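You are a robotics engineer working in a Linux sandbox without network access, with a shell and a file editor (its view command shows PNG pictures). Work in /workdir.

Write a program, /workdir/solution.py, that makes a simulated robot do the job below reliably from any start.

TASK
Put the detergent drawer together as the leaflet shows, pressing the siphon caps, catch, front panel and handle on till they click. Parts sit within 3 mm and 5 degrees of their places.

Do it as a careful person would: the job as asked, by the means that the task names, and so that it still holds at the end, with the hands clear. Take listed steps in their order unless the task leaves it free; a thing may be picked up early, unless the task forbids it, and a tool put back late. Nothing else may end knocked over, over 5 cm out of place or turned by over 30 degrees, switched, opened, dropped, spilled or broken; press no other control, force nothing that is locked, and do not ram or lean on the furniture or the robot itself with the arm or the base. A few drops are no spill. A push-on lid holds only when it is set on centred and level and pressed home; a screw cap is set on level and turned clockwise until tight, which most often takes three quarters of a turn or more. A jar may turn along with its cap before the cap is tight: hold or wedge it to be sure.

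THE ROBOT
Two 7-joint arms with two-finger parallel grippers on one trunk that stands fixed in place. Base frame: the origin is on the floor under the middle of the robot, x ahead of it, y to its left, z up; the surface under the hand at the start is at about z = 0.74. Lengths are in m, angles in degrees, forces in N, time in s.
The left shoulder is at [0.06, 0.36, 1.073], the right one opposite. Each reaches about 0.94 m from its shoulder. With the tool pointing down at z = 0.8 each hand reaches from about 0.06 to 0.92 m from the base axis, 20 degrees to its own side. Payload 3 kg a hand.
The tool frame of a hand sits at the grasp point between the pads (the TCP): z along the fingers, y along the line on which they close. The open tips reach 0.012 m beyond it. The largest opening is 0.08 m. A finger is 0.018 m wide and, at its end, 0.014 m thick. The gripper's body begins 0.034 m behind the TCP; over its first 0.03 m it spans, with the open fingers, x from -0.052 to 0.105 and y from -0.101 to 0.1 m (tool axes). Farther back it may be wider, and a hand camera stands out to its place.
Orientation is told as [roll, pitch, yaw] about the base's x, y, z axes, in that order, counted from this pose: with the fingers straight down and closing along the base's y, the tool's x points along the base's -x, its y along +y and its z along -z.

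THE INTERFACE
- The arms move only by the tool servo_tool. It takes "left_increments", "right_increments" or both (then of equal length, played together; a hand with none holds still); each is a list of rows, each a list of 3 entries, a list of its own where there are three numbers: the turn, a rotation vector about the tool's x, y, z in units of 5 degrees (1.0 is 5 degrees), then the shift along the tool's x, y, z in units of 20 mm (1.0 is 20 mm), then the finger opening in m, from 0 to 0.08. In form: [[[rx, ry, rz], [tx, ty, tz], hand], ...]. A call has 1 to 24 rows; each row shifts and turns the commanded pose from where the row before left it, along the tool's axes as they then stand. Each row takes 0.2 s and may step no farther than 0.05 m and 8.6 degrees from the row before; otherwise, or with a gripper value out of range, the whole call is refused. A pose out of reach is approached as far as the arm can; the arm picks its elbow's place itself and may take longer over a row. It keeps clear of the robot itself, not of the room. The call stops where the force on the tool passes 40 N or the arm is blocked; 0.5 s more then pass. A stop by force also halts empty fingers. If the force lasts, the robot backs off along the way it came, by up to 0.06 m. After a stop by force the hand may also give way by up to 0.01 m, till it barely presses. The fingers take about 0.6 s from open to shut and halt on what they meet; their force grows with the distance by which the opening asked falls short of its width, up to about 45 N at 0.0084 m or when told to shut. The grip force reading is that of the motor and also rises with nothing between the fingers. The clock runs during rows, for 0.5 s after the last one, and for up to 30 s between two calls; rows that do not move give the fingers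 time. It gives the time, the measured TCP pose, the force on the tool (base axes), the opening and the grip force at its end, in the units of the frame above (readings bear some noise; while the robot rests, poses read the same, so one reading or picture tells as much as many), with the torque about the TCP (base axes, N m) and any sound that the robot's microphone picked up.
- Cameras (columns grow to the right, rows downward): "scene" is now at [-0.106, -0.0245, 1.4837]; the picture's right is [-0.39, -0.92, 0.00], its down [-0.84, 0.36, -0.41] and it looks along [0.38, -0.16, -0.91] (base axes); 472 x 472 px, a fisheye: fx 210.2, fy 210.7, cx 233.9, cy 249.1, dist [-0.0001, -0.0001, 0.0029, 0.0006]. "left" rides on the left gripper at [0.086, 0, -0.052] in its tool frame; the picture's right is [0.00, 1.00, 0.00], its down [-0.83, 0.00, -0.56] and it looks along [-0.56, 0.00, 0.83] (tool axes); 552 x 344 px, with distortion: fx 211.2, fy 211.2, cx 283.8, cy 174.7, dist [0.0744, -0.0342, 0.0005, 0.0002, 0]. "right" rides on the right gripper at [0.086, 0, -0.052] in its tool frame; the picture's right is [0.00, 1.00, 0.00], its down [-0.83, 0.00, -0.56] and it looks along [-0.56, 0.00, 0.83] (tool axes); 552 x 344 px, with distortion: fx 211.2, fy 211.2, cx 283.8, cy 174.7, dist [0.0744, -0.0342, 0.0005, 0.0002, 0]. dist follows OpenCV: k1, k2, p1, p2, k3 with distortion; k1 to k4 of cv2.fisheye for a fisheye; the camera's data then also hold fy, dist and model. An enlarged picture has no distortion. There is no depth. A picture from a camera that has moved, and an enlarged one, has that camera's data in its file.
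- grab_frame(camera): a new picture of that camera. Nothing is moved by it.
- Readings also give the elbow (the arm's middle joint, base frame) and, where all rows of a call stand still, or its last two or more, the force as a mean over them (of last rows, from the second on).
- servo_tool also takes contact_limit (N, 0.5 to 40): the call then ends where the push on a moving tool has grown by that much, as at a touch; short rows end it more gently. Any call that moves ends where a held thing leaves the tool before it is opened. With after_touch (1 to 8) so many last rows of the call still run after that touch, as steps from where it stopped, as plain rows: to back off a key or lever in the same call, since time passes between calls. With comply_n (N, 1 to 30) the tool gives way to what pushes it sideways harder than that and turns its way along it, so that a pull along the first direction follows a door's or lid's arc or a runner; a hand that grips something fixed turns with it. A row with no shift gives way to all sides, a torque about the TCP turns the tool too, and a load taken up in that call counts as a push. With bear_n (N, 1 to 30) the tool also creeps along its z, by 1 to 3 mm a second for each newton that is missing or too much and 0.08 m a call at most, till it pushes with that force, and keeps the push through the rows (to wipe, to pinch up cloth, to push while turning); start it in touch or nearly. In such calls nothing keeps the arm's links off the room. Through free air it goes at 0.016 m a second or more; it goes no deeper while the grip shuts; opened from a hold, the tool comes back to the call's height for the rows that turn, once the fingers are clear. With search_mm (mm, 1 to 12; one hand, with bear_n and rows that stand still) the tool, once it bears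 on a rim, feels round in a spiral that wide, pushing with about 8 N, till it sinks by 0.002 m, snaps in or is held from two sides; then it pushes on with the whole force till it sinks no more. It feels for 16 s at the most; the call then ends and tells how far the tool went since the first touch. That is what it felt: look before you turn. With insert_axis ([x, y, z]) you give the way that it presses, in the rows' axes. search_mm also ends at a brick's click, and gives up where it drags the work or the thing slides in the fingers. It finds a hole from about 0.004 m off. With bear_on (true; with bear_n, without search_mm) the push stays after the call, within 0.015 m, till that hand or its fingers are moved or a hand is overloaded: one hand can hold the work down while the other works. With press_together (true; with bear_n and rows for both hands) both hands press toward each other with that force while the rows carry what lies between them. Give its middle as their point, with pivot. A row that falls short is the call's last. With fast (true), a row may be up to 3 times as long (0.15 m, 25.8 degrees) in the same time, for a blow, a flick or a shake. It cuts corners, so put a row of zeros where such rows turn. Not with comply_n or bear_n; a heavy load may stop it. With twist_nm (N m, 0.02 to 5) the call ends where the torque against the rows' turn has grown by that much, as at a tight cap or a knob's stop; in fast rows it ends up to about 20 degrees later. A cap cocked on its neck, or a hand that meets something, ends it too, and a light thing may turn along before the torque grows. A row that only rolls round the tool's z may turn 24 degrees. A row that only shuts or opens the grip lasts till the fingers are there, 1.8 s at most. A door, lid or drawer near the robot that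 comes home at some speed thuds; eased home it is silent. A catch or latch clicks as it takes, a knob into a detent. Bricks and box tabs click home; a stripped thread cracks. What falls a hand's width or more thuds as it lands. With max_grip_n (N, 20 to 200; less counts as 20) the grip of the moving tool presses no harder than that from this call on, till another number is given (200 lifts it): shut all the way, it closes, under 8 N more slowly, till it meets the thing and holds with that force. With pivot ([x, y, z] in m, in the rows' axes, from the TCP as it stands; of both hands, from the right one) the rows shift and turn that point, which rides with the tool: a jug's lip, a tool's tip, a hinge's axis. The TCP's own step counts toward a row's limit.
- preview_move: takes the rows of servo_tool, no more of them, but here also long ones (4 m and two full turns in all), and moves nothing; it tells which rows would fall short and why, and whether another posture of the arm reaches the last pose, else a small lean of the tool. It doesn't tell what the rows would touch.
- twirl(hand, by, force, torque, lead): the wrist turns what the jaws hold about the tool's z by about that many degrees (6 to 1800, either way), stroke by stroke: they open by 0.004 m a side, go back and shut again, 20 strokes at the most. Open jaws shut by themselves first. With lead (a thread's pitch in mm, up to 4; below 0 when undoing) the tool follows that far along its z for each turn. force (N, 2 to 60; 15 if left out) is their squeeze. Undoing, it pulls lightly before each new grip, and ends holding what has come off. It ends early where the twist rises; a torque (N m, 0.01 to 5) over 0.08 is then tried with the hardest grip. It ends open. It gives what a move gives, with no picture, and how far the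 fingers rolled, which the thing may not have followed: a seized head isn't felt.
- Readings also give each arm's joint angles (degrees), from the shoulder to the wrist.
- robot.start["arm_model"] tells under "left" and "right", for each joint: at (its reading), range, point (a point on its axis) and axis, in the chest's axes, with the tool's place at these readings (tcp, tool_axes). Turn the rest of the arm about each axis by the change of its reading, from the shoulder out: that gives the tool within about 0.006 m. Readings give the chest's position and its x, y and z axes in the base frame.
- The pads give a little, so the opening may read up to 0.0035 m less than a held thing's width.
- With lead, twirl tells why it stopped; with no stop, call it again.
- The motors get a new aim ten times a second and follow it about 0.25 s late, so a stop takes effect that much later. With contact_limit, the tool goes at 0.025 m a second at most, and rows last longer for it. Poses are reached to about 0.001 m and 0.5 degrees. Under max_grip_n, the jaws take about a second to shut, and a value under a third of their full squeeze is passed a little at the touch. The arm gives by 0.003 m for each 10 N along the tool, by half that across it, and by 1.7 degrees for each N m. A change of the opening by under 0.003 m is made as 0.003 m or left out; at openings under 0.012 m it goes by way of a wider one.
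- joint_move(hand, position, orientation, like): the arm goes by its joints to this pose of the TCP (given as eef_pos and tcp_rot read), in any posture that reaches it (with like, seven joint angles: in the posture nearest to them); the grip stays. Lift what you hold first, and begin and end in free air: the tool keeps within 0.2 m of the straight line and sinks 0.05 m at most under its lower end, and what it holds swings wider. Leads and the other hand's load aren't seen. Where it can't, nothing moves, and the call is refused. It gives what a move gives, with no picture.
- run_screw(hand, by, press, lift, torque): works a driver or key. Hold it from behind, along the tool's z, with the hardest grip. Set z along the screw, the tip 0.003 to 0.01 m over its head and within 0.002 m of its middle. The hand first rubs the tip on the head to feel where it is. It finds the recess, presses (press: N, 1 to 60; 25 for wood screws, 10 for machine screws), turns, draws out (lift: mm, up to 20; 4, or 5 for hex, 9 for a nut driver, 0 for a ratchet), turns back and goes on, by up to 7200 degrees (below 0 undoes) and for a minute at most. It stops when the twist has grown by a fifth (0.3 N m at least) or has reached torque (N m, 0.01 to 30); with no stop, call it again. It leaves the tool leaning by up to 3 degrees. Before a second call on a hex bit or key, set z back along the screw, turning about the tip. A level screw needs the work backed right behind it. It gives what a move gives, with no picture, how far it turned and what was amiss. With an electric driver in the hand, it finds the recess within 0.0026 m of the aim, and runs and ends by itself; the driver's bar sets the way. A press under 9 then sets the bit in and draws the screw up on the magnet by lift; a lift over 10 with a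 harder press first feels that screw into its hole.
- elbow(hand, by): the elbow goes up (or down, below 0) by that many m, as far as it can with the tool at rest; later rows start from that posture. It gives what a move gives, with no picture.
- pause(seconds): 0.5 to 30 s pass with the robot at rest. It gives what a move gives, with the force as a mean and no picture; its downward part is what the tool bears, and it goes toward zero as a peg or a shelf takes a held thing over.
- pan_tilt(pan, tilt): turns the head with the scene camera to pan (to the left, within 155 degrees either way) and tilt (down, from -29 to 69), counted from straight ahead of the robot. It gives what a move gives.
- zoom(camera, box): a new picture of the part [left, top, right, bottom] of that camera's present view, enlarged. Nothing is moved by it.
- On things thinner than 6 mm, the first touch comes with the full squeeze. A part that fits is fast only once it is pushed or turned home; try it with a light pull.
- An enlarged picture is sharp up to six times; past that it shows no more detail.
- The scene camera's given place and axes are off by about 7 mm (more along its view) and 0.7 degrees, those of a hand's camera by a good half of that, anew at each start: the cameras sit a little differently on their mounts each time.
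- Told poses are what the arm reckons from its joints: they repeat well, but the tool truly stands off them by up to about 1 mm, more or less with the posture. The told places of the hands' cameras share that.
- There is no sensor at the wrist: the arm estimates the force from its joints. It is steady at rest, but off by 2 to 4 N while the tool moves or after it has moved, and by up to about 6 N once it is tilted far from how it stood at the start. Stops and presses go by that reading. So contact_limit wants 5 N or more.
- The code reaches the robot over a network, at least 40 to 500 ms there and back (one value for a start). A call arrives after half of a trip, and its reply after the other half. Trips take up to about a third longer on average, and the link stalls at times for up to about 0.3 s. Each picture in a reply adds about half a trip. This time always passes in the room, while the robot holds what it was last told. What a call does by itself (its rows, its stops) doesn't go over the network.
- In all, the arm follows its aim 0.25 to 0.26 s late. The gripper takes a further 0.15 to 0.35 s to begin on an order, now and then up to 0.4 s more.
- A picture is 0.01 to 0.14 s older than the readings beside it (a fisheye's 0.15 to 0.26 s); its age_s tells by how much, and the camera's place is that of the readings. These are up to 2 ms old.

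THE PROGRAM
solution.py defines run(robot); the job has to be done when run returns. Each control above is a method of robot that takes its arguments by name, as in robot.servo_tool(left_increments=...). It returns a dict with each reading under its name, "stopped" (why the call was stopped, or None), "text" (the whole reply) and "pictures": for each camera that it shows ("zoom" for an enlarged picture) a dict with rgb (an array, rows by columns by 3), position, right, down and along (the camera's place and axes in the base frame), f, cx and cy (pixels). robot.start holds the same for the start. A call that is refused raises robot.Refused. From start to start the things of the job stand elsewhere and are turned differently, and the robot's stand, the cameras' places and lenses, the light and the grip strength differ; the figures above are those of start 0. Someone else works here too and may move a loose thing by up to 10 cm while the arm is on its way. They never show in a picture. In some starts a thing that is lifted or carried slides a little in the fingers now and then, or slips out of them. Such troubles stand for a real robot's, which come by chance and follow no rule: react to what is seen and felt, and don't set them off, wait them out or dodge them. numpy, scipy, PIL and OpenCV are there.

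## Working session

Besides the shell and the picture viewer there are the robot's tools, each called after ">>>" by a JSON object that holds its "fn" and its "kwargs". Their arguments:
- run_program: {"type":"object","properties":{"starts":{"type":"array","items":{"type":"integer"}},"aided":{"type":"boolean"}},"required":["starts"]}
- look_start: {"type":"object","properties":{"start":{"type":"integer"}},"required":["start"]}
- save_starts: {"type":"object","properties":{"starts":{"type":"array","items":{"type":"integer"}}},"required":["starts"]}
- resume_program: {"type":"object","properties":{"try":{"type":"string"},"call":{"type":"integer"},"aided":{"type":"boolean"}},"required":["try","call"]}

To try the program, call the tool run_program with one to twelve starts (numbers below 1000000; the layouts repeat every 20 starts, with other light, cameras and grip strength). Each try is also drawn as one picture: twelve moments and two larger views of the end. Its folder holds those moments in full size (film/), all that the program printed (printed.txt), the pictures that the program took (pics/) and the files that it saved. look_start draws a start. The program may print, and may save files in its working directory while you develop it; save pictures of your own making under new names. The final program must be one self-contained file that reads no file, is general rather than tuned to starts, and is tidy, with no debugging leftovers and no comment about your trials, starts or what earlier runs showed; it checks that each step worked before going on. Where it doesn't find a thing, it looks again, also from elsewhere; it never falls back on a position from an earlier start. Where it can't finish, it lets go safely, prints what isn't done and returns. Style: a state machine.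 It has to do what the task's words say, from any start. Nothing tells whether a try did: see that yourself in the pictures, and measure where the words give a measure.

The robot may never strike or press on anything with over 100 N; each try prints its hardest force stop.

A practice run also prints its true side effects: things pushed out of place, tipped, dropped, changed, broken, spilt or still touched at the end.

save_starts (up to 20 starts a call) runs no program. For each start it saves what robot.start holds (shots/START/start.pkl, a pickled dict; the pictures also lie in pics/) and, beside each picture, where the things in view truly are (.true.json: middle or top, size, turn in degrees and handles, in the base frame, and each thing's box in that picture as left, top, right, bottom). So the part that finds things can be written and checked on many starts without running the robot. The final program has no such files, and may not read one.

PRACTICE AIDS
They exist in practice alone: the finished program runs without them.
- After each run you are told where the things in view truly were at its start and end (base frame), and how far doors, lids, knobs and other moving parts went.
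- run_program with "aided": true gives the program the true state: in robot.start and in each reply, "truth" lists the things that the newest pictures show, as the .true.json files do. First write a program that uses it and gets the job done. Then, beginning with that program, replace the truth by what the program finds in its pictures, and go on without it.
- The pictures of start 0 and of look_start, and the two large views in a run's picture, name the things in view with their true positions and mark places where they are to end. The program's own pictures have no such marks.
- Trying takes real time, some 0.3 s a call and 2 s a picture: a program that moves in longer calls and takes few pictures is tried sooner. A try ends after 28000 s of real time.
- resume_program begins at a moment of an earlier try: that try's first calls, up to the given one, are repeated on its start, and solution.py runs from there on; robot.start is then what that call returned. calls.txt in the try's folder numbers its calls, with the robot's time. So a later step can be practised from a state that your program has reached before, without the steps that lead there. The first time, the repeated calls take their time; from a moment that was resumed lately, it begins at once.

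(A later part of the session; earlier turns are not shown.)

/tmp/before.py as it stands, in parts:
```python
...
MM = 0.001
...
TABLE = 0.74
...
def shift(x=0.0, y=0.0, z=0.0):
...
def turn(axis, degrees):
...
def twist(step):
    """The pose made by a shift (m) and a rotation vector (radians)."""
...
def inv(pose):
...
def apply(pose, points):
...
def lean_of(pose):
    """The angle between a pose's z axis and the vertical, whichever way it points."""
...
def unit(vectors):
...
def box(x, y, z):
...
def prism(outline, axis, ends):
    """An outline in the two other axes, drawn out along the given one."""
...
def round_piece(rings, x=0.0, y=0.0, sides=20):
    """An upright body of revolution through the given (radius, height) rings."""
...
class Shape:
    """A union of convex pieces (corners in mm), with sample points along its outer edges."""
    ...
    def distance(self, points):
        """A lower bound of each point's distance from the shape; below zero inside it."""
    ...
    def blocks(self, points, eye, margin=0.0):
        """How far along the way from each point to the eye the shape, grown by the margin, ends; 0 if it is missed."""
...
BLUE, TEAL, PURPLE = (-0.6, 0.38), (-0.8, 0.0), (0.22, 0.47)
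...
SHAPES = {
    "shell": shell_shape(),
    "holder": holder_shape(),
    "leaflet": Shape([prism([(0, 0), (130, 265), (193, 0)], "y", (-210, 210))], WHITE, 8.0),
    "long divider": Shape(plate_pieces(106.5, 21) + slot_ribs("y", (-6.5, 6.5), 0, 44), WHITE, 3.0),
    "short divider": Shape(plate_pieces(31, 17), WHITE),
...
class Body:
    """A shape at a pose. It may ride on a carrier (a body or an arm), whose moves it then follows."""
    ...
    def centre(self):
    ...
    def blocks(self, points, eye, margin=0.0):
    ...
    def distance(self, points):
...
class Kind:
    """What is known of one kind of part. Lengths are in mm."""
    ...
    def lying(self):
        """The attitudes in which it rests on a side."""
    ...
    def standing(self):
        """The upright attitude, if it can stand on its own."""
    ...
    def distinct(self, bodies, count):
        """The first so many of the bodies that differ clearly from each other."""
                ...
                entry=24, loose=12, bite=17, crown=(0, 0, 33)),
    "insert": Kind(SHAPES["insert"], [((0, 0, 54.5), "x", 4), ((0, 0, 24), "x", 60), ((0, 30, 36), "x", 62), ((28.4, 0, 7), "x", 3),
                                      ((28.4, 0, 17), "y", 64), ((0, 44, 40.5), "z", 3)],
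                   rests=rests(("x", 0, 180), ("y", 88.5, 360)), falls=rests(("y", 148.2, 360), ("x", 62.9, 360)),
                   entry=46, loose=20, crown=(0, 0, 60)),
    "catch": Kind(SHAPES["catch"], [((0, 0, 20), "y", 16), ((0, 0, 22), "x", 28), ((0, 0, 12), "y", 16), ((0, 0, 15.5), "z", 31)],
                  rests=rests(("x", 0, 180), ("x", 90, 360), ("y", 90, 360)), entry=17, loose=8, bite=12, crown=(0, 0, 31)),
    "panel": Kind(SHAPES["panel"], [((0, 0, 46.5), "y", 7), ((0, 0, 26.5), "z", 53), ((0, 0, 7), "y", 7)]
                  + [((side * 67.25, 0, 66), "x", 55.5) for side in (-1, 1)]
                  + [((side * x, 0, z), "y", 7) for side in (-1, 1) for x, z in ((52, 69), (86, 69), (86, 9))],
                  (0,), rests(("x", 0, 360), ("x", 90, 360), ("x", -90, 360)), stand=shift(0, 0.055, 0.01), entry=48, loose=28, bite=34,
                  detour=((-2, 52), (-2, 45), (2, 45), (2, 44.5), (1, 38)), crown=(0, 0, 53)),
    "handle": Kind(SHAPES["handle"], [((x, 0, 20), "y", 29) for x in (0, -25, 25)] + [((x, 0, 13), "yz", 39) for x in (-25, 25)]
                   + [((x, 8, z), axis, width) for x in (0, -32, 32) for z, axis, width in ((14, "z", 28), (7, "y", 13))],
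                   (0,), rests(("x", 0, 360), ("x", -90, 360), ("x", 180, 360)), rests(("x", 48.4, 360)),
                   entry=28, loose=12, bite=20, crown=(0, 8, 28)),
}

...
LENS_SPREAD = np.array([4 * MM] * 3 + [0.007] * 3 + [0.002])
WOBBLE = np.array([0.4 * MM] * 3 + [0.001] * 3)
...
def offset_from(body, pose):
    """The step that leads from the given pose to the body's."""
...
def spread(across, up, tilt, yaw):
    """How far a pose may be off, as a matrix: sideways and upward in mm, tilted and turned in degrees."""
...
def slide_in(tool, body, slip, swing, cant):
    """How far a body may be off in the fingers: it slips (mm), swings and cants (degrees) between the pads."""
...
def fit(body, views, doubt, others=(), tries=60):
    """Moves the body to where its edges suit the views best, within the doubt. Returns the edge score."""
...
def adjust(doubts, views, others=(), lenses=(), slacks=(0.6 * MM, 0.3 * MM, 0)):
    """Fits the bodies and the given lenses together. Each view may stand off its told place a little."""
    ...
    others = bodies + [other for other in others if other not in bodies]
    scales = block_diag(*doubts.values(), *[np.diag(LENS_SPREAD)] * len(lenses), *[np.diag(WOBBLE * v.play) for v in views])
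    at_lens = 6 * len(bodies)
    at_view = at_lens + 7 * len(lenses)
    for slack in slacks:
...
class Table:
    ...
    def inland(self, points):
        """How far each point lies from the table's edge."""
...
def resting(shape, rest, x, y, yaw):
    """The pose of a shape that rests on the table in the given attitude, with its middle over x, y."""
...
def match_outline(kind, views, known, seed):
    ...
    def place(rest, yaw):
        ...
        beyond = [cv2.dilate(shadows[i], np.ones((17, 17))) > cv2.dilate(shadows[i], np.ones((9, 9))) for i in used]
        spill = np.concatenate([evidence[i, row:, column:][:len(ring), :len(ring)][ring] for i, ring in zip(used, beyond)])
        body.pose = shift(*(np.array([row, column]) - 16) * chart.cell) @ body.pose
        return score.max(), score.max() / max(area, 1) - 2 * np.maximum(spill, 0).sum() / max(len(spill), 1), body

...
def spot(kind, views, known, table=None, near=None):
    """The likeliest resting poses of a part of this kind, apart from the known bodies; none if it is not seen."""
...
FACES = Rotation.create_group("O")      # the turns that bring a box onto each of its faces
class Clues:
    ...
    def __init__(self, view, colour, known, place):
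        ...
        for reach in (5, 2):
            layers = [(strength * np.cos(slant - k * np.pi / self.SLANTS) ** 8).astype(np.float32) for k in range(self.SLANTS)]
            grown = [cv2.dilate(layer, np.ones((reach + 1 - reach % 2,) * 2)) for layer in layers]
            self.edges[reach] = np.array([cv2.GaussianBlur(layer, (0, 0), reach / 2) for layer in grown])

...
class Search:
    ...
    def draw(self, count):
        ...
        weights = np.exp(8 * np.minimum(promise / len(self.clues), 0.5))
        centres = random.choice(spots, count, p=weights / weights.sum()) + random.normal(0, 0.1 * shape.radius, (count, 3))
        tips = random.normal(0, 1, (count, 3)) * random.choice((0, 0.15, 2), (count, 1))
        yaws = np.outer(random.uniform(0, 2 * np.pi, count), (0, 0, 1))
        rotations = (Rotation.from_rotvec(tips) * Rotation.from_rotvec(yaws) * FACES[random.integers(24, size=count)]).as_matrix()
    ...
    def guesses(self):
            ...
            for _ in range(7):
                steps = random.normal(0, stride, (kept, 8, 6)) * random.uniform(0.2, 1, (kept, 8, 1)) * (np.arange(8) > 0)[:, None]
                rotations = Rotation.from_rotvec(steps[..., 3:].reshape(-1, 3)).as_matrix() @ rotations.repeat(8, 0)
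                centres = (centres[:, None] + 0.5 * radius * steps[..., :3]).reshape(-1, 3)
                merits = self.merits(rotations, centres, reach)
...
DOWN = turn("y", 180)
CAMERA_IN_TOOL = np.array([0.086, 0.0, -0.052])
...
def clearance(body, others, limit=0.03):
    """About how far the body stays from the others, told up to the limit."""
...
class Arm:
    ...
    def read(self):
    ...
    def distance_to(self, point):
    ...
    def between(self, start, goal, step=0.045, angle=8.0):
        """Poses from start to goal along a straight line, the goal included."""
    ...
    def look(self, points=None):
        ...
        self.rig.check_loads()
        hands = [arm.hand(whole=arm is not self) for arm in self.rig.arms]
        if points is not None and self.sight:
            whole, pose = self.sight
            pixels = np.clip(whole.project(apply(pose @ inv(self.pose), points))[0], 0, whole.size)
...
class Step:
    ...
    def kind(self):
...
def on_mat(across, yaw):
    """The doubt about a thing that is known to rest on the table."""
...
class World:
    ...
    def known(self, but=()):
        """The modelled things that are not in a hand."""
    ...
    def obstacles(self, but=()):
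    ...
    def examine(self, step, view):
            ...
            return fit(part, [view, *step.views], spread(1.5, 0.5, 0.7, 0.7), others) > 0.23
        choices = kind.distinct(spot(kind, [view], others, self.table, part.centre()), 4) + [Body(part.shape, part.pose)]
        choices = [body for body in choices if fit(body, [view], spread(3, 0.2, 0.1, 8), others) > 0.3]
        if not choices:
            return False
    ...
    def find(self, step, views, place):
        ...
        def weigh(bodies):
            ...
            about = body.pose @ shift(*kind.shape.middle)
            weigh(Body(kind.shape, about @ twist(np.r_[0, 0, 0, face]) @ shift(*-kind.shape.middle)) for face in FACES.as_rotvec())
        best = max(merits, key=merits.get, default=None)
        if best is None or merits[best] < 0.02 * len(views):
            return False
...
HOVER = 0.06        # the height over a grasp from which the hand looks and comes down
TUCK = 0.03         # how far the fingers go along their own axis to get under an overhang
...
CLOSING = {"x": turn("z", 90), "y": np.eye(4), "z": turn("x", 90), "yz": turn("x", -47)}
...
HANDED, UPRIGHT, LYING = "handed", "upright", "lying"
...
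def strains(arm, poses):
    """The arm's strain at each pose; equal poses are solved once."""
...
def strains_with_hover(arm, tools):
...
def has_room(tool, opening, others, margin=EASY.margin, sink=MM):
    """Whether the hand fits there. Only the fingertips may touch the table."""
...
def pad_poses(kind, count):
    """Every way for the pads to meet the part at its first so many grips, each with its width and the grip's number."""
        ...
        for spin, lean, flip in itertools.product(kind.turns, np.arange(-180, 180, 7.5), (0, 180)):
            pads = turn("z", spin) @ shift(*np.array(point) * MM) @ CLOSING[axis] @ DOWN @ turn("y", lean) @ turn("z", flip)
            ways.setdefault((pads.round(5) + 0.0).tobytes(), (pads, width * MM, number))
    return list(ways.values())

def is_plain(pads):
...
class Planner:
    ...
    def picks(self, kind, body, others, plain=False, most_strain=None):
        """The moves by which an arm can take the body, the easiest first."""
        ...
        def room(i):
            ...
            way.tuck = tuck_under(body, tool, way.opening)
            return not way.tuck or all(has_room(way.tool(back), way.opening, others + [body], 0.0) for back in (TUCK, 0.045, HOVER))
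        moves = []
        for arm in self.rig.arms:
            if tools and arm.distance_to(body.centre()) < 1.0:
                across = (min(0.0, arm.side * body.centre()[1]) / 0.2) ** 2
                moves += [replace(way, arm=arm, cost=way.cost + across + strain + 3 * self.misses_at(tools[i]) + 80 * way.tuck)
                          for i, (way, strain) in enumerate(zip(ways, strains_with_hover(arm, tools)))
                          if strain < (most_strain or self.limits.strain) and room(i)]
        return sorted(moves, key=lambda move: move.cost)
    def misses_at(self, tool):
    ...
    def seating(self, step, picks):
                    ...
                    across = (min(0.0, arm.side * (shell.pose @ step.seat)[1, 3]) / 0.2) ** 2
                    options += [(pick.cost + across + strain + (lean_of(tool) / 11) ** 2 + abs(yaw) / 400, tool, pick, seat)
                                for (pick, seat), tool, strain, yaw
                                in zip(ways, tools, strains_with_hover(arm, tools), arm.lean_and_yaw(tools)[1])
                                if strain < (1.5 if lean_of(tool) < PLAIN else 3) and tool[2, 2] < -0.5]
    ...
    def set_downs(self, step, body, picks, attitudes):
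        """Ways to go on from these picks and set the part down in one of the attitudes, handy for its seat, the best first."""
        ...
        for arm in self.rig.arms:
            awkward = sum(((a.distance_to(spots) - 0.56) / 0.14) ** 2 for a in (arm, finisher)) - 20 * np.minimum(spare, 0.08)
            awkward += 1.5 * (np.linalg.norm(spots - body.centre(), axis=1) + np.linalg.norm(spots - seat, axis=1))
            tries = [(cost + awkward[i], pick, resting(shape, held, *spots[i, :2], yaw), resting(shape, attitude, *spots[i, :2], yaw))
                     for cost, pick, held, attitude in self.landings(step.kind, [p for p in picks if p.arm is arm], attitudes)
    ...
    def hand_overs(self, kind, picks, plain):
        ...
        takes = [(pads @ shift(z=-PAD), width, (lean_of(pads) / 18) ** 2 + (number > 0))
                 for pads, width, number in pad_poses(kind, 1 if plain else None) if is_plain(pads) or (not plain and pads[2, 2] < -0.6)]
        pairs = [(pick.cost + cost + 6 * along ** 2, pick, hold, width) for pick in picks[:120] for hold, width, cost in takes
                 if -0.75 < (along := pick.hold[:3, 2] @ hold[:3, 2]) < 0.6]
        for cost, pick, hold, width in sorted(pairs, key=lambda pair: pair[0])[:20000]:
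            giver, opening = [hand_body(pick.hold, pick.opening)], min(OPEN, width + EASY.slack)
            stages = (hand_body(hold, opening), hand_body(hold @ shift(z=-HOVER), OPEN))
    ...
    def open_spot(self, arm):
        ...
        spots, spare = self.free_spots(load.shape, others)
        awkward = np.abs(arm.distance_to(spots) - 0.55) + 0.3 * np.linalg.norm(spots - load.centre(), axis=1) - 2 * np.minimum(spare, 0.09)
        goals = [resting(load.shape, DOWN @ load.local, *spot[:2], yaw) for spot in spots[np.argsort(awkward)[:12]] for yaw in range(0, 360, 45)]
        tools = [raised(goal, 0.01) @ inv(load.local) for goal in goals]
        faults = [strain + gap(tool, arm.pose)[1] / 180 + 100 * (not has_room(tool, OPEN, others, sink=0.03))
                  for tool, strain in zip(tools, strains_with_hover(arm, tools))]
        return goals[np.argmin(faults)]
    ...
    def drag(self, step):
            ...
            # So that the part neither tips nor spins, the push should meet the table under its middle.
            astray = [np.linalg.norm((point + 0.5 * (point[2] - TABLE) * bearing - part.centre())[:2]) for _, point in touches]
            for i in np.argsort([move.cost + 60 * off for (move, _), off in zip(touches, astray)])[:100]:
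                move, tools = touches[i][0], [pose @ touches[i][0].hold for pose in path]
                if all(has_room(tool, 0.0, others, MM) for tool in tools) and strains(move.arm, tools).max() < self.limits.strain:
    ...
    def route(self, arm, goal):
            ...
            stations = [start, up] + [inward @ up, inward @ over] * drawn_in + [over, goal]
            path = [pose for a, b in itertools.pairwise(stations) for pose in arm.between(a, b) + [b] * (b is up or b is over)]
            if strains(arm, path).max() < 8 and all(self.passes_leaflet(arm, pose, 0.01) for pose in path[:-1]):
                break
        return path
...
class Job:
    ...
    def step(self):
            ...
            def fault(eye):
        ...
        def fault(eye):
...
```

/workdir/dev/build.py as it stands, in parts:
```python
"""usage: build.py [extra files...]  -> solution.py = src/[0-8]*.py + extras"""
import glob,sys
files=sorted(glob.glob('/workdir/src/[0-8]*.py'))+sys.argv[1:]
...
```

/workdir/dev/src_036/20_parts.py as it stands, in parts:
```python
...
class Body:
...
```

```bash
cd /workdir && cat > /tmp/wrap.py <<'E'
import glob
R={}
def r(f,n,text,count=1): R.setdefault(f,[]).append((n,count,text.strip('\n')))
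r('20',76,'''
    slots = (-58, -55, 24, 2, 24), (57.5, -55, 23, 2, 24), (0, 0, 75, 2, 24), (0, 55, 83, 4, 34)
    for x, y, half, inner, high in slots:''')
r('20',89,'''
    "cap": Shape([round_piece(rings, sides=28) for rings in ([(8, 0), (8, 29)], [(10.5, 29), (10.5, 33)])], BLUE, 1.5),''')
r('25',68,'''
    "insert": Kind(SHAPES["insert"],
                   [((0, 0, 54.5), "x", 4), ((0, 0, 24), "x", 60), ((0, 30, 36), "x", 62), ((28.4, 0, 7), "x", 3),
                    ((28.4, 0, 17), "y", 64), ((0, 44, 40.5), "z", 3)],''',2)
r('25',72,'''
    "catch": Kind(SHAPES["catch"],
                  [((0, 0, 20), "y", 16), ((0, 0, 22), "x", 28), ((0, 0, 12), "y", 16), ((0, 0, 15.5), "z", 31)],
                  rests=rests(("x", 0, 180), ("x", 90, 360), ("y", 90, 360)),
                  entry=17, loose=8, bite=12, crown=(0, 0, 31)),
    "panel": Kind(SHAPES["panel"],
                  [((0, 0, 46.5), "y", 7), ((0, 0, 26.5), "z", 53), ((0, 0, 7), "y", 7)]''',3)
r('25',77,'''
                  (0,), rests(("x", 0, 360), ("x", 90, 360), ("x", -90, 360)), stand=shift(0, 0.055, 0.01),
                  entry=48, loose=28, bite=34, crown=(0, 0, 53),
                  detour=((-2, 52), (-2, 45), (2, 45), (2, 44.5), (1, 38))),
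    "handle": Kind(SHAPES["handle"],
                   [((x, 0, 20), "y", 29) for x in (0, -25, 25)] + [((x, 0, 13), "yz", 39) for x in (-25, 25)]
                   + [grip for x in (0, -32, 32) for grip in (((x, 8, 14), "z", 28), ((x, 8, 7), "y", 13))],''',4)
r('30',212,'''
    slips = axes * np.array([slip, max(0.6, 0.85 * cant), slip]) * MM
    return np.block([[slips, np.cross(turns.T, lever).T], [np.zeros((3, 3)), turns]])''')
r('30',277,'''
    scales = block_diag(*doubts.values(), *[np.diag(LENS_SPREAD)] * len(lenses),
                        *[np.diag(WOBBLE * view.play) for view in views])''')
r('30',281,'''
        done = [offset_from(body, start) for body, start in zip(bodies, starts)]
        done += [lens.error for lens in lenses] + [view.wobble for view in views]''')
r('35',141,'''
        spill = np.concatenate([evidence[i, row:, column:][:len(ring), :len(ring)][ring]
                                for i, ring in zip(used, beyond)])''')
r('35',145,'''
    def ranked(entries):
        return sorted(entries, key=lambda entry: -entry[0])
    rough = ranked((place(rest, yaw)[0], rest, yaw) for rest, yaws in kind.rests for yaw in yaws)
    return ranked(place(rest, yaw + by) for _, rest, yaw in rough[:12] for by in (-5, 0, 5))''',2)
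r('37',19,'''
        coarse = points[::2, ::2]
        share = np.concatenate([np.max([body.blocks(batch, self.eye) for body in known], 0)
                                for batch in np.array_split(coarse.reshape(-1, 3), 8)])
        share = share.reshape(coarse.shape[:2]).repeat(2, 0).repeat(2, 1)[:len(points), :len(points)]''',2)
r('37',35,'''
            layers = [(strength * np.cos(slant - k * np.pi / self.SLANTS) ** 8).astype(np.float32)
                      for k in range(self.SLANTS)]''')
r('37',57,'''
        heights = np.arange(self.SIZE[2]) * self.CELL - self.FAR
        self.grid = np.minimum(np.zeros(self.SIZE) + heights, self.FAR)''')
r('37',114,'''
        centres = random.choice(spots, count, p=weights / weights.sum())
        centres += random.normal(0, 0.1 * shape.radius, (count, 3))''')
r('37',117,'''
        faces = FACES[random.integers(len(FACES), size=count)]
        rotations = (Rotation.from_rotvec(tips) * Rotation.from_rotvec(yaws) * faces).as_matrix()''')
r('37',132,'''
                steps = random.normal(0, stride, (kept, 8, 6)) * random.uniform(0.2, 1, (kept, 8, 1))
                steps[:, 0] = 0''')
r('40',22,'''
    outline = [(g + 6, -5), (g + 14, -5), (g + 25, -23), (g + 25, -34), (g + 10, -34), (g + 10, -20)]
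    shank = prism(outline, "x", (-10.5, 10.5))''')
r('40',116,'''
        low = np.radians(np.maximum(self.limits[:, 0], [-180, -180, -180, 30, -180, -180, -360]))
        high = np.radians(self.limits[:, 1])''')
r('50',78,'''
                return sum(fit(Body(one.shape, one.pose), [view], spread(5, 2, 0.3, 2),
                               known + [other for other in group if other is not one], 20)
                           for view in views for one in group)''',2)
r('50',90,'''
        doubts = dict.fromkeys((self.shell, self.holder), on_mat(3, 1))
        doubts |= dict.fromkeys(stands, spread(1, 0.5, 0.5, 0.5))''')
r('50',93,'''
            offset = np.median([plate.local - stand for plate, stand in stands.items()], 0)[:2, 3]
            self.holder.pose = self.holder.pose @ shift(*offset)''')
r('50',129,'''
        choices = kind.distinct(spot(kind, [view], others, self.table, part.centre()), 4)
        choices.append(Body(part.shape, part.pose))''')
r('50',147,'''
        """The seat that the part at this pose would take, and its height over that; None if it is off its guides."""''')
r('50',157,'''
        fallen = replace(kind, rests=[*kind.rests, *kind.falls])
        level = kind.distinct(spot(fallen, views, others, self.table, place), 6)''')
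r('50',172,'''
            weigh(Body(kind.shape, about @ twist(np.r_[0, 0, 0, face]) @ shift(*-kind.shape.middle))
                  for face in FACES.as_rotvec())''')
r('60',11,'''
# What the planner allows: the arm's strain, the hand's clearance, and how much wider than a part the fingers open.''')
r('60',56,'''
        """The poses of body and tool when the fingers have raised the body so far, about its lowest corner."""''')
r('60',76,'''
    rounded = np.reshape(poses, (-1, 16)).round(4) + 0.0
    _, first, index = np.unique(rounded, axis=0, return_index=True, return_inverse=True)''')
r('60',97,'''
            pads = turn("z", spin) @ shift(*np.array(point) * MM) @ CLOSING[axis]
            pads = pads @ DOWN @ turn("y", lean) @ turn("z", flip)''')
r('60',120,'''
    """How far above the grip's middle the hand may stop. Its fingertips touch the floor only for a thin part."""''')
r('60',128,'''
    """The ways to take a part at the pose: (hold, ease, width, room needed between the fingers, cost)."""''')
r('60',170,'''
            return not way.tuck or all(has_room(way.tool(back), way.opening, others + [body], 0.0)
                                       for back in (TUCK, 0.045, HOVER))''')
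r('60',175,'''
                moves += [replace(way, arm=arm,
                                  cost=way.cost + across + strain + 3 * self.misses_at(tools[i]) + 80 * way.tuck)''')
r('60',216,'''
                    options += [(pick.cost + across + strain + (lean_of(tool) / 11) ** 2 + abs(yaw) / 400,
                                 tool, pick, seat)''')
r('60',227,'''
        spots = box(np.arange(0.34, 0.8, 0.03), np.arange(-0.57, 0.6, 0.03), [TABLE + 4 * MM])
        room = [body.distance(spots) for body in others] + [self.world.table.inland(spots) - 0.02]
        spare = np.min(room, 0) - shape.radius''',2)
r('60',249,'''
        """Ways to set the part down from these picks in one of the attitudes, handy for its seat, the best first."""
        shape, seat = body.shape, (self.world.shell.pose @ step.seat)[:3, 3]
        others = self.world.obstacles(but=[step.part])''',2)
r('60',255,'''
            awkward = sum(((a.distance_to(spots) - 0.56) / 0.14) ** 2 for a in (arm, finisher))
            awkward -= 20 * np.minimum(spare, 0.08)''')
r('60',257,'''
            landings = self.landings(step.kind, [pick for pick in picks if pick.arm is arm], attitudes)
            tries = [(cost + awkward[i], pick, *(resting(shape, pose, *spots[i, :2], yaw) for pose in (held, attitude)))
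                     for cost, pick, held, attitude in landings''',2)
r('60',274,'''
        leftward, up = unit(theirs - mine) * pick.arm.side, -unit(mine + theirs)
        frame = shift(*(pick.hold + take.hold)[:3, 3] / 2)''')
r('60',276,'''
        tries = itertools.product((0.5, 0.58, 0.66), (0, -25, 25), (0, -15, -30, 15), (0, -12, 12))
        poses = np.array([shift(x, 0, TABLE + 0.24) @ turn("z", yaw) @ turn("y", roll) @ turn("x", tip) @ inv(frame)
                          for x, yaw, roll, tip in tries])''',2)
r('60',285,'''
                 for pads, width, number in pad_poses(kind, 1 if plain else None)
                 if is_plain(pads) or (not plain and pads[2, 2] < -0.6)]
        pairs = [(pick.cost + cost + 6 * along ** 2, pick, hold, width)
                 for pick in picks[:120] for hold, width, cost in takes''',2)
r('60',291,'''
            if (all(clearance(hand, giver, 0.014) > 0.012 for hand in stages)
                    and clearance(stages[0], [Body(kind.shape, np.eye(4))]) > 2 * MM):''')
r('60',305,'''
        attitudes = kind.standing() if stops[0] == UPRIGHT else kind.lying()
        moves = itertools.islice(self.set_downs(step, body, picks, attitudes), 6)''')
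r('60',333,'''
        awkward = np.abs(arm.distance_to(spots) - 0.55) + 0.3 * np.linalg.norm(spots - load.centre(), axis=1)
        awkward -= 2 * np.minimum(spare, 0.09)
        goals = [resting(load.shape, DOWN @ load.local, x, y, yaw)
                 for x, y, _ in spots[np.argsort(awkward)[:12]] for yaw in range(0, 360, 45)]''',2)
r('60',385,'''
        tops = apply(part.pose, points[normals @ part.pose[2, :3] > 0.5])
        ways = list(itertools.product(tops, range(0, 360, 20), (0, -30, 30)))''')
r('60',388,'''
                for arm in self.rig.arms
                for (point, _, pitch), tool, strain in zip(ways, tools, strains_with_hover(arm, tools))''')
r('60',395,'''
        floor, lengths, lift = 2.5 * MM, (0.06, 0.12, 0.2), 0.0
        bearings = [turn("z", bearing)[:3, 0] for bearing in range(0, 360, 8)]''')
r('60',418,'''
            astray = [np.linalg.norm((point + 0.5 * (point[2] - TABLE) * bearing - part.centre())[:2])
                      for _, point in touches]''')
r('60',421,'''
                if (all(has_room(tool, 0.0, others, MM) for tool in tools)
                        and strains(move.arm, tools).max() < self.limits.strain):''')
r('60',494,'''
            path = [pose for a, b in itertools.pairwise(stations)
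                    for pose in arm.between(a, b) + [b] * (b is up or b is over)]''')
r('60',518,'''
                effort = strain[i] + 0.5 * distance + angle / 600 + 0.15 * (i > 0)
                costs[i] = fault(apply(tools[i], CAMERA_IN_TOOL)) + effort''')
r('70',147,'''
            doubt = slide_in(arm.pose, part, slip, swing, move.play + abs(cant) / 4)
            score = fit(part, views, doubt, self.world.known())''')
r('70',339,'''
            held = replace(move, hold=inv(part.local))
            self.move = next(self.planner.set_downs(self.moved, part, [held], [move.rest]), move)''')
r('70',370,'''
        doubts = {world.shell: spread(1, 0.4, 0.05, 0.5), part: slide_in(arm.pose, part, 1, 1, self.move.play)}
        adjust(doubts, [whole] + views, bodies)''')
for f,es in R.items():
    p=glob.glob('/workdir/src/%s_*.py'%f)[0]; L=open(p).read().split('\n')
    for n,c,t in sorted(es,reverse=True): L[n-1:n-1+c]=t.split('\n')
    open(p,'w').write('\n'.join(L))
E
python3 /tmp/wrap.py; python3 dev/build.py; awk 'length>120 {print NR": "$0}' solution.py; diff <(python3 -c "import ast;print(ast.unparse(ast.parse(open('/tmp/before.py').read())))") <(python3 -c "import ast;print(ast.unparse(ast.parse(open('solution.py').read())))") | grep '^[<>]' | cut -c1-230 | head -150
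```

```text
2497 lines
<     for x, y, half, inner, high in ((-58, -55, 24, 2, 24), (57.5, -55, 23, 2, 24), (0, 0, 75, 2, 24), (0, 55, 83, 4, 34)):
>     slots = ((-58, -55, 24, 2, 24), (57.5, -55, 23, 2, 24), (0, 0, 75, 2, 24), (0, 55, 83, 4, 34))
>     for x, y, half, inner, high in slots:
< SHAPES = {'shell': shell_shape(), 'holder': holder_shape(), 'leaflet': Shape([prism([(0, 0), (130, 265), (193, 0)], 'y', (-210, 210))], WHITE, 8.0), 'long divider': Shape(plate_pieces(106.5, 21) + slot_ribs('y', (-6.5, 6.5), 0, 
> SHAPES = {'shell': shell_shape(), 'holder': holder_shape(), 'leaflet': Shape([prism([(0, 0), (130, 265), (193, 0)], 'y', (-210, 210))], WHITE, 8.0), 'long divider': Shape(plate_pieces(106.5, 21) + slot_ribs('y', (-6.5, 6.5), 0, 
< KINDS = {'long divider': plate_kind('long divider', shift(0, 0, 0.01), 46, 106.5, 21, 57), 'flap': plate_kind('flap', shift(-0.058, -0.055, 0.01), 62, 43, 21.5, 51), 'short divider': plate_kind('short divider', shift(0.0575, -0.
> KINDS = {'long divider': plate_kind('long divider', shift(0, 0, 0.01), 46, 106.5, 21, 57), 'flap': plate_kind('flap', shift(-0.058, -0.055, 0.01), 62, 43, 21.5, 51), 'short divider': plate_kind('short divider', shift(0.0575, -0.
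<     return np.block([[axes * np.array([slip, max(0.6, 0.85 * cant), slip]) * MM, np.cross(turns.T, lever).T], [np.zeros((3, 3)), turns]])
>     slips = axes * np.array([slip, max(0.6, 0.85 * cant), slip]) * MM
>     return np.block([[slips, np.cross(turns.T, lever).T], [np.zeros((3, 3)), turns]])
<     scales = block_diag(*doubts.values(), *[np.diag(LENS_SPREAD)] * len(lenses), *[np.diag(WOBBLE * v.play) for v in views])
>     scales = block_diag(*doubts.values(), *[np.diag(LENS_SPREAD)] * len(lenses), *[np.diag(WOBBLE * view.play) for view in views])
<         done = [offset_from(b, s) for b, s in zip(bodies, starts)] + [k.error for k in lenses] + [v.wobble for v in views]
>         done = [offset_from(body, start) for body, start in zip(bodies, starts)]
>         done += [lens.error for lens in lenses] + [view.wobble for view in views]
<     rough = sorted(((place(rest, yaw)[0], rest, yaw) for rest, yaws in kind.rests for yaw in yaws), key=lambda entry: -entry[0])
<     return sorted((place(rest, yaw + by) for _, rest, yaw in rough[:12] for by in (-5, 0, 5)), key=lambda entry: -entry[0])
> 
>     def ranked(entries):
>         return sorted(entries, key=lambda entry: -entry[0])
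>     rough = ranked(((place(rest, yaw)[0], rest, yaw) for rest, yaws in kind.rests for yaw in yaws))
>     return ranked((place(rest, yaw + by) for _, rest, yaw in rough[:12] for by in (-5, 0, 5)))
<         share = [np.max([body.blocks(row, self.eye) for body in known], 0) for row in np.array_split(points[::2, ::2].reshape(-1, 3), 8)]
<         share = np.concatenate(share).reshape(points[::2, ::2].shape[:2]).repeat(2, 0).repeat(2, 1)[:len(points), :len(points)]
>         coarse = points[::2, ::2]
>         share = np.concatenate([np.max([body.blocks(batch, self.eye) for body in known], 0) for batch in np.array_split(coarse.reshape(-1, 3), 8)])
>         share = share.reshape(coarse.shape[:2]).repeat(2, 0).repeat(2, 1)[:len(points), :len(points)]
<         self.grid = np.minimum(np.zeros(self.SIZE, np.float32) + np.arange(self.SIZE[2]) * self.CELL - self.FAR, self.FAR)
>         heights = np.arange(self.SIZE[2]) * self.CELL - self.FAR
>         self.grid = np.minimum(np.zeros(self.SIZE) + heights, self.FAR)
<         centres = random.choice(spots, count, p=weights / weights.sum()) + random.normal(0, 0.1 * shape.radius, (count, 3))
>         centres = random.choice(spots, count, p=weights / weights.sum())
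>         centres += random.normal(0, 0.1 * shape.radius, (count, 3))
<         rotations = (Rotation.from_rotvec(tips) * Rotation.from_rotvec(yaws) * FACES[random.integers(24, size=count)]).as_matrix()
>         faces = FACES[random.integers(len(FACES), size=count)]
>         rotations = (Rotation.from_rotvec(tips) * Rotation.from_rotvec(yaws) * faces).as_matrix()
<                 steps = random.normal(0, stride, (kept, 8, 6)) * random.uniform(0.2, 1, (kept, 8, 1)) * (np.arange(8) > 0)[:, None]
>                 steps = random.normal(0, stride, (kept, 8, 6)) * random.uniform(0.2, 1, (kept, 8, 1))
>                 steps[:, 0] = 0
<     shank = prism([(g + 6, -5), (g + 14, -5), (g + 25, -23), (g + 25, -34), (g + 10, -34), (g + 10, -20)], 'x', (-10.5, 10.5))
>     outline = [(g + 6, -5), (g + 14, -5), (g + 25, -23), (g + 25, -34), (g + 10, -34), (g + 10, -20)]
>     shank = prism(outline, 'x', (-10.5, 10.5))
<         low, high = (np.radians(np.maximum(self.limits[:, 0], [-180, -180, -180, 30, -180, -180, -360])), np.radians(self.limits[:, 1]))
>         low = np.radians(np.maximum(self.limits[:, 0], [-180, -180, -180, 30, -180, -180, -360]))
>         high = np.radians(self.limits[:, 1])
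<                 return sum((fit(Body(b.shape, b.pose), [view], spread(5, 2, 0.3, 2), known + [g for g in group if g is not b], 20) for view in views for b in group))
>                 return sum((fit(Body(one.shape, one.pose), [view], spread(5, 2, 0.3, 2), known + [other for other in group if other is not one], 20) for view in views for one in group))
<         doubts = {body: on_mat(3, 1) for body in (self.shell, self.holder)} | dict.fromkeys(stands, spread(1, 0.5, 0.5, 0.5))
>         doubts = dict.fromkeys((self.shell, self.holder), on_mat(3, 1))
>         doubts |= dict.fromkeys(stands, spread(1, 0.5, 0.5, 0.5))
<             self.holder.pose = self.holder.pose @ shift(*np.median([plate.local - stands[plate] for plate in stands], 0)[:2, 3])
>             offset = np.median([plate.local - stand for plate, stand in stands.items()], 0)[:2, 3]
>             self.holder.pose = self.holder.pose @ shift(*offset)
<         choices = kind.distinct(spot(kind, [view], others, self.table, part.centre()), 4) + [Body(part.shape, part.pose)]
>         choices = kind.distinct(spot(kind, [view], others, self.table, part.centre()), 4)
>         choices.append(Body(part.shape, part.pose))
<         """The step's seat as the part at this pose would take it, and how far above that it is; None if it is off its guides."""
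>         """The seat that the part at this pose would take, and its height over that; None if it is off its guides."""
<         level = kind.distinct(spot(replace(kind, rests=[*kind.rests, *kind.falls]), views, others, self.table, place), 6)
>         fallen = replace(kind, rests=[*kind.rests, *kind.falls])
>         level = kind.distinct(spot(fallen, views, others, self.table, place), 6)
<         """The body's pose and the tool's when the fingers have raised the body so far toward them, about its lowest corner."""
>         """The poses of body and tool when the fingers have raised the body so far, about its lowest corner."""
<     _, first, index = np.unique(np.reshape(poses, (-1, 16)).round(4) + 0.0, axis=0, return_index=True, return_inverse=True)
>     rounded = np.reshape(poses, (-1, 16)).round(4) + 0.0
>     _, first, index = np.unique(rounded, axis=0, return_index=True, return_inverse=True)
<             pads = turn('z', spin) @ shift(*np.array(point) * MM) @ CLOSING[axis] @ DOWN @ turn('y', lean) @ turn('z', flip)
>             pads = turn('z', spin) @ shift(*np.array(point) * MM) @ CLOSING[axis]
>             pads = pads @ DOWN @ turn('y', lean) @ turn('z', flip)
<     """How far above the grip's middle the hand may stop, with its fingertips over the floor. They touch that for a thin part."""
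>     """How far above the grip's middle the hand may stop. Its fingertips touch the floor only for a thin part."""
<     """The ways to take a part that stands or lies at the pose: (hold, ease, width, room needed between the fingers, cost)."""
>     """The ways to take a part at the pose: (hold, ease, width, room needed between the fingers, cost)."""
<         spots = np.array([(x, y, TABLE + 4 * MM) for x in np.arange(0.34, 0.8, 0.03) for y in np.arange(-0.57, 0.6, 0.03)])
<         spare = np.min([body.distance(spots) for body in others] + [self.world.table.inland(spots) - 0.02], 0) - shape.radius
>         spots = box(np.arange(0.34, 0.8, 0.03), np.arange(-0.57, 0.6, 0.03), [TABLE + 4 * MM])
>         room = [body.distance(spots) for body in others] + [self.world.table.inland(spots) - 0.02]
>         spare = np.min(room, 0) - shape.radius
<         """Ways to go on from these picks and set the part down in one of the attitudes, handy for its seat, the best first."""
<         shape, seat, others = (body.shape, (self.world.shell.pose @ step.seat)[:3, 3], self.world.obstacles(but=[step.part]))
>         """Ways to set the part down from these picks in one of the attitudes, handy for its seat, the best first."""
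>         shape, seat = (body.shape, (self.world.shell.pose @ step.seat)[:3, 3])
>         others = self.world.obstacles(but=[step.part])
<             awkward = sum((((a.distance_to(spots) - 0.56) / 0.14) ** 2 for a in (arm, finisher))) - 20 * np.minimum(spare, 0.08)
>             awkward = sum((((a.distance_to(spots) - 0.56) / 0.14) ** 2 for a in (arm, finisher)))
>             awkward -= 20 * np.minimum(spare, 0.08)
<             tries = [(cost + awkward[i], pick, resting(shape, held, *spots[i, :2], yaw), resting(shape, attitude, *spots[i, :2], yaw)) for cost, pick, held, attitude in self.landings(step.kind, [p for p in picks if p.arm is arm]
>             landings = self.landings(step.kind, [pick for pick in picks if pick.arm is arm], attitudes)
>             tries = [(cost + awkward[i], pick, *(resting(shape, pose, *spots[i, :2], yaw) for pose in (held, attitude))) for cost, pick, held, attitude in landings for i in np.argsort(awkward)[:30:3] for yaw in range(0, 360, 30)
<         frame, leftward, up = (shift(*(pick.hold + take.hold)[:3, 3] / 2), unit(theirs - mine) * pick.arm.side, -unit(mine + theirs))
>         leftward, up = (unit(theirs - mine) * pick.arm.side, -unit(mine + theirs))
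>         frame = shift(*(pick.hold + take.hold)[:3, 3] / 2)
<         poses = np.array([shift(x, 0, TABLE + 0.24) @ turn('z', yaw) @ turn('y', roll) @ turn('x', tip) @ inv(frame) for x, yaw, roll, tip in itertools.product((0.5, 0.58, 0.66), (0, -25, 25), (0, -15, -30, 15), (0, -12, 12))])
>         tries = itertools.product((0.5, 0.58, 0.66), (0, -25, 25), (0, -15, -30, 15), (0, -12, 12))
>         poses = np.array([shift(x, 0, TABLE + 0.24) @ turn('z', yaw) @ turn('y', roll) @ turn('x', tip) @ inv(frame) for x, yaw, roll, tip in tries])
<         moves = itertools.islice(self.set_downs(step, body, picks, kind.standing() if stops[0] == UPRIGHT else kind.lying()), 6)
>         attitudes = kind.standing() if stops[0] == UPRIGHT else kind.lying()
>         moves = itertools.islice(self.set_downs(step, body, picks, attitudes), 6)
<         awkward = np.abs(arm.distance_to(spots) - 0.55) + 0.3 * np.linalg.norm(spots - load.centre(), axis=1) - 2 * np.minimum(spare, 0.09)
<         goals = [resting(load.shape, DOWN @ load.local, *spot[:2], yaw) for spot in spots[np.argsort(awkward)[:12]] for yaw in range(0, 360, 45)]
>         awkward = np.abs(arm.distance_to(spots) - 0.55) + 0.3 * np.linalg.norm(spots - load.centre(), axis=1)
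>         awkward -= 2 * np.minimum(spare, 0.09)
>         goals = [resting(load.shape, DOWN @ load.local, x, y, yaw) for x, y, _ in spots[np.argsort(awkward)[:12]] for yaw in range(0, 360, 45)]
<         ways = list(itertools.product(apply(part.pose, points[normals @ part.pose[2, :3] > 0.5]), range(0, 360, 20), (0, -30, 30)))
>         tops = apply(part.pose, points[normals @ part.pose[2, :3] > 0.5])
>         ways = list(itertools.product(tops, range(0, 360, 20), (0, -30, 30)))
<         floor, lengths, lift, bearings = (2.5 * MM, (0.06, 0.12, 0.2), 0.0, [turn('z', bearing)[:3, 0] for bearing in range(0, 360, 8)])
>         floor, lengths, lift = (2.5 * MM, (0.06, 0.12, 0.2), 0.0)
>         bearings = [turn('z', bearing)[:3, 0] for bearing in range(0, 360, 8)]
<                 costs[i] = fault(apply(tools[i], CAMERA_IN_TOOL)) + strain[i] + 0.5 * distance + angle / 600 + 0.15 * (i > 0)
>                 effort = strain[i] + 0.5 * distance + angle / 600 + 0.15 * (i > 0)
>                 costs[i] = fault(apply(tools[i], CAMERA_IN_TOOL)) + effort
<             score = fit(part, views, slide_in(arm.pose, part, slip, swing, move.play + abs(cant) / 4), self.world.known())
>             doubt = slide_in(arm.pose, part, slip, swing, move.play + abs(cant) / 4)
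>             score = fit(part, views, doubt, self.world.known())
<             self.move = next(self.planner.set_downs(self.moved, part, [replace(move, hold=inv(part.local))], [move.rest]), move)
>             held = replace(move, hold=inv(part.local))
>             self.move = next(self.planner.set_downs(self.moved, part, [held], [move.rest]), move)
<         adjust({world.shell: spread(1, 0.4, 0.05, 0.5), part: slide_in(arm.pose, part, 1, 1, self.move.play)}, [whole] + views, bodies)
>         doubts = {world.shell: spread(1, 0.4, 0.05, 0.5), part: slide_in(arm.pose, part, 1, 1, self.move.play)}
>         adjust(doubts, [whole] + views, bodies)
```

```bash
cd /workdir; cat > /tmp/a.py <<'E'
__name__='x'
exec(open('/workdir/dev/t_plan.py').read())
for n in range(20):
    w=load_world(n); loose=[s for s in w.steps if not s.kind.is_plate]
    cl=[min(clearance(s.part,[b for b in w.known() if b is not s.part],0.1),0.1) for s in loose]
    f=lambda b:'%.2f,%.2f'%tuple(b.centre()[:2])
    print(n,'sh',f(w.shell),'%4.0f'%heading(w.shell.pose),'ho',f(w.holder),'%.0f'%heading(w.holder.pose),'lf %.2f,%.2f %.0f'%(*w.leaflet[0].pose[:2,3],heading(w.leaflet[0].pose)),'s-h %.0f s-l %.0f'%(1e3*clearance(w.shell,[w.holder],.2),1e3*clearance(w.shell,w.leaflet,.3)),'|',' '.join('%s%s%s:%.0f'%(s.name[:3],'_' if s.part.pose[2,2]<.9 else '^',f(s.part),c*1e3) for s,c in zip(loose,cl)),len(w.table.clutter))
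E
python3 /tmp/a.py
```

```text
0 sh 0.64,-0.07  -86 ho 0.52,0.23 -76 lf 0.82,-0.07 -6 s-h 103 s-l 50 | cap_0.47,-0.19:34 cap^0.52,-0.21:34 ins^0.73,-0.23:30 cat^0.43,-0.33:96 han^0.78,-0.41:100 0
1 sh 0.55,-0.05  -92 ho 0.58,0.22 -105 lf 0.78,-0.07 0 s-h 46 s-l 102 | cap^0.54,-0.31:16 cap^0.48,-0.23:41 ins^0.59,-0.23:31 cat^0.50,-0.39:31 han^0.59,-0.35:16 0
2 sh 0.62,0.01   82 ho 0.67,0.31 -106 lf 0.84,-0.03 -2 s-h 89 s-l 89 | cap_0.61,-0.15:41 cap^0.42,-0.19:100 ins^0.47,0.19:31 cat_0.56,-0.27:43 han^0.67,-0.28:47 1
3 sh 0.65,-0.08  -90 ho 0.61,0.19 -66 lf 0.80,-0.04 0 s-h 35 s-l 41 | cap_0.56,-0.28:28 cap_0.57,-0.20:26 ins^0.72,-0.29:26 cat^0.60,-0.37:27 han^0.63,-0.29:28 0
4 sh 0.62,-0.08  180 ho 0.72,0.20 -107 lf 0.88,-0.05 0 s-h 40 s-l 168 | cap_0.65,-0.28:31 cap^0.70,-0.27:23 ins^0.79,-0.29:23 cat^0.62,-0.41:27 han^0.66,-0.47:27 0
5 sh 0.53,-0.15 -123 ho 0.55,0.15 -109 lf 0.80,-0.18 4 s-h 58 s-l 97 | cap_0.50,-0.35:51 cap^0.49,-0.43:51 ins^0.61,-0.35:22 cat_0.40,-0.35:56 han^0.62,-0.51:68 0
6 sh 0.61,-0.13  -94 ho 0.66,0.19 -85 lf 0.84,-0.06 -14 s-h 103 s-l 78 | cap_0.53,-0.28:30 cap^0.52,-0.43:38 ins^0.61,-0.32:30 cat_0.58,-0.45:38 han^0.69,-0.49:74 0
7 sh 0.66,-0.04    7 ho 0.69,0.30 -96 lf 0.90,0.06 -18 s-h 91 s-l 74 | cap_0.49,-0.04:68 cap^0.54,-0.24:40 ins^0.84,-0.34:57 cat^0.55,-0.30:40 han^0.73,-0.27:57 0
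8 sh 0.68,-0.24   -9 ho 0.62,0.16 -106 lf 0.84,-0.10 0 s-h 137 s-l 47 | cap_0.54,-0.24:25 cap^0.49,-0.25:23 ins^0.51,-0.08:55 cat_0.47,-0.41:100 han^0.63,-0.45:50 0
9 sh 0.67,-0.11  -82 ho 0.75,0.15 -100 lf 0.90,-0.20 4 s-h 35 s-l 92 | cap_0.57,-0.29:53 cap_0.62,-0.38:77 ins^0.77,-0.30:57 cat_0.66,-0.50:24 han^0.73,-0.47:24 0
10 sh 0.69,-0.06 -124 ho 0.61,0.23 -70 lf 0.93,-0.16 -8 s-h 42 s-l 89 | cap_0.62,-0.27:48 cap^0.55,-0.31:38 ins^0.73,-0.25:19 cat^0.66,-0.38:17 han^0.71,-0.42:13 0
11 sh 0.74,-0.10   65 ho 0.75,0.17 -96 lf 0.95,-0.16 8 s-h 29 s-l 47 | cap^0.55,-0.20:44 cap^0.52,-0.26:44 ins^0.74,-0.27:35 cat^0.51,-0.35:69 han^0.76,-0.43:95 0
12 sh 0.57,-0.01  106 ho 0.65,0.26 -75 lf 0.82,-0.13 0 s-h 40 s-l 106 | cap_0.55,-0.24:43 cap_0.42,-0.17:18 ins^0.65,-0.20:43 cat^0.44,-0.23:18 han^0.76,-0.38:25 0
13 sh 0.55,-0.05 -171 ho 0.46,0.23 -90 lf 0.78,0.06 -4 s-h 40 s-l 110 | cap^0.57,-0.21:41 cap^0.53,-0.33:38 ins^0.37,-0.06:50 cat_0.40,-0.32:91 han^0.60,-0.32:44 0
14 sh 0.83,-0.09   -6 ho 0.67,0.30 -71 lf 0.97,0.05 0 s-h 130 s-l 40 | cap_0.61,0.01:99 cap^0.61,-0.16:100 ins^0.66,-0.44:41 cat^0.57,-0.32:65 han^0.73,-0.31:41 0
15 sh 0.54,0.06  -89 ho 0.52,0.35 -94 lf 0.82,0.18 0 s-h 85 s-l 143 | cap^0.57,-0.09:50 cap^0.48,-0.08:35 ins^0.63,-0.18:31 cat^0.46,-0.17:68 han^0.73,-0.15:35 1
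16 sh 0.68,0.02   93 ho 0.62,0.26 -88 lf 0.90,-0.12 -4 s-h 38 s-l 96 | cap_0.64,-0.20:22 cap^0.60,-0.21:22 ins^0.79,-0.16:37 cat^0.70,-0.23:23 han^0.79,-0.31:39 0
17 sh 0.66,-0.03    4 ho 0.64,0.28 -93 lf 0.93,-0.05 0 s-h 73 s-l 166 | cap^0.65,-0.18:24 cap^0.51,-0.23:79 ins^0.86,0.02:34 cat^0.66,-0.23:30 han^0.75,-0.26:20 0
18 sh 0.73,0.02  -88 ho 0.73,0.27 -67 lf 0.96,0.01 0 s-h 23 s-l 103 | cap_0.76,-0.10:20 cap^0.57,-0.21:100 ins^0.86,-0.12:24 cat^0.75,-0.17:29 han^0.90,-0.29:58 0
19 sh 0.56,-0.01    2 ho 0.67,0.26 -102 lf 0.89,0.06 -12 s-h 40 s-l 186 | cap^0.54,-0.17:30 cap_0.59,-0.21:39 ins^0.76,-0.20:40 cat^0.68,-0.28:46 han^0.62,-0.41:68 0
```

```bash
cd /workdir && cat > dev/t_synth.py <<'E'
"""usage: t_synth.py FROM TO | -s SEED...  plans synthetic layouts offline"""
__name__='x'
exec(open('/workdir/dev/t_plan.py').read())
import signal
def synth(seed):
    g=np.random.default_rng(seed); a=seed%20; w=load_world(a); s0=w.shell.pose; h0=w.holder.pose
    while True:
        w.shell.pose=on_table(*(s0[:2,3]+g.uniform(-.025,.025,2)),g.uniform(0,360)); w.holder.pose=on_table(*(h0[:2,3]+g.uniform(-.03,.03,2)),g.uniform(-112,-64))
        if clearance(w.shell,[w.holder],.1)>.022 and clearance(w.shell,w.leaflet,.1)>.038 and clearance(w.holder,w.leaflet,.1)>.03: break
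    loose=[(i,s) for i,s in enumerate(w.steps) if not s.kind.is_plate]
    for i,s in loose: s.part=None
    for i,s in loose:
        lying={3:.7,4:.15,6:.3}.get(i,0)>g.random()
        while True:
            b=BASE[g.integers(20)]; p=b.steps[i].part.centre()[:2]-b.shell.pose[:2,3]+w.shell.pose[:2,3]+g.uniform(-.03,.03,2)
            body=Body(s.kind.shape,resting(s.kind.shape,s.kind.rests[1 if lying else 0][0],*p,g.uniform(0,360)))
            if clearance(body,w.obstacles(),.05)>.014 and w.table.inland(body.corners()).min()>.03 and min(np.hypot(p[0]-.06,abs(p[1])-.36),9)<.87: break
        s.part=body
    return a,w
BASE=[load_world(n) for n in range(20)]
def alarm(*a): raise TimeoutError
signal.signal(signal.SIGALRM,alarm)
if len(sys.argv)>1 and sys.argv[1]!='-n':
  for seed in (map(int,sys.argv[2:]) if sys.argv[1]=='-s' else range(int(sys.argv[1]),int(sys.argv[2]))):
    a,w=synth(seed); signal.alarm(150)
    try: print(seed,simulate(a,w),flush=True)
    except TimeoutError: print(seed,'TIMEOUT at',next(s.name for s in w.steps if not s.done),flush=True)
    signal.alarm(0)
E
(timeout 560 python3 dev/t_synth.py 0 60 > /tmp/y1.txt 2>&1 & timeout 560 python3 dev/t_synth.py 60 120 > /tmp/y2.txt 2>&1; wait); wc -l /tmp/y1.txt /tmp/y2.txt; cat /tmp/y1.txt /tmp/y2.txt | grep -E "FAIL|TIMEOUT|Error|[0-9]{2}s$" | cut -c1-330
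```

```text
   60 /tmp/y1.txt
   60 /tmp/y2.txt
  120 total
38 lon:L0>0 fla:L0>0 sho:L0>0 cap:R8>8 cap:R0>0 [R30>30 0.80,-0.46] ins:R0>0 SLIDE(l -4,2,60 1s) [R0>0 0.61,-0.12] cat:L0>0 pan:L0>0 han:R0>0 10s
71 lon:L15>15(2.7) SLIDE(r -10,4,15 1s) fla:L0>0 sho:L0>0 [R5>5 0.61,-0.49] [R48>37 0.61,-0.51] cap:R0>0 cap:R0>0 [R37>46 0.61,-0.57] HAND(R2 45/45) ins:L>0 cat:R0>0 pan:L0>0 [R15>15 0.58,-0.24] han:R0>0 11s
114 SLIDE(r -16,10,0 1s) lon:L0>0 fla:L0>0 sho:L0>0 cap:R0>0 cap:R0>0 [R37>46 0.61,-0.21] HAND(R2 45/45) ins:L>0 cat:R0>0 pan:L0>0 han:R8>8 11s
118 lon:L0>0 fla:L0>0 sho:L8>8(1.5) [L0>0 0.57,-0.07] SLIDE(l -6,-4,-90 1s) cap:R0>0 cap:R0>0 ins:R0>0 cat:R0>0 pan:L0>0 han:R0>0 34s
```

```bash
cd /workdir; (python3 dev/t_synth.py 120 320 > /tmp/y1.txt 2>&1 & python3 dev/t_synth.py 320 520 > /tmp/y2.txt 2>&1; wait); wc -l /tmp/y1.txt /tmp/y2.txt; cat /tmp/y1.txt /tmp/y2.txt | grep -E "FAIL|TIMEOUT|Error|[2-9][0-9]s$|[0-9]{3}s$" | cut -c1-330
```

```text
Still running in the background as job /tmp/bash_jobs.1000/c90afb8f4954 (pid 13357).
```

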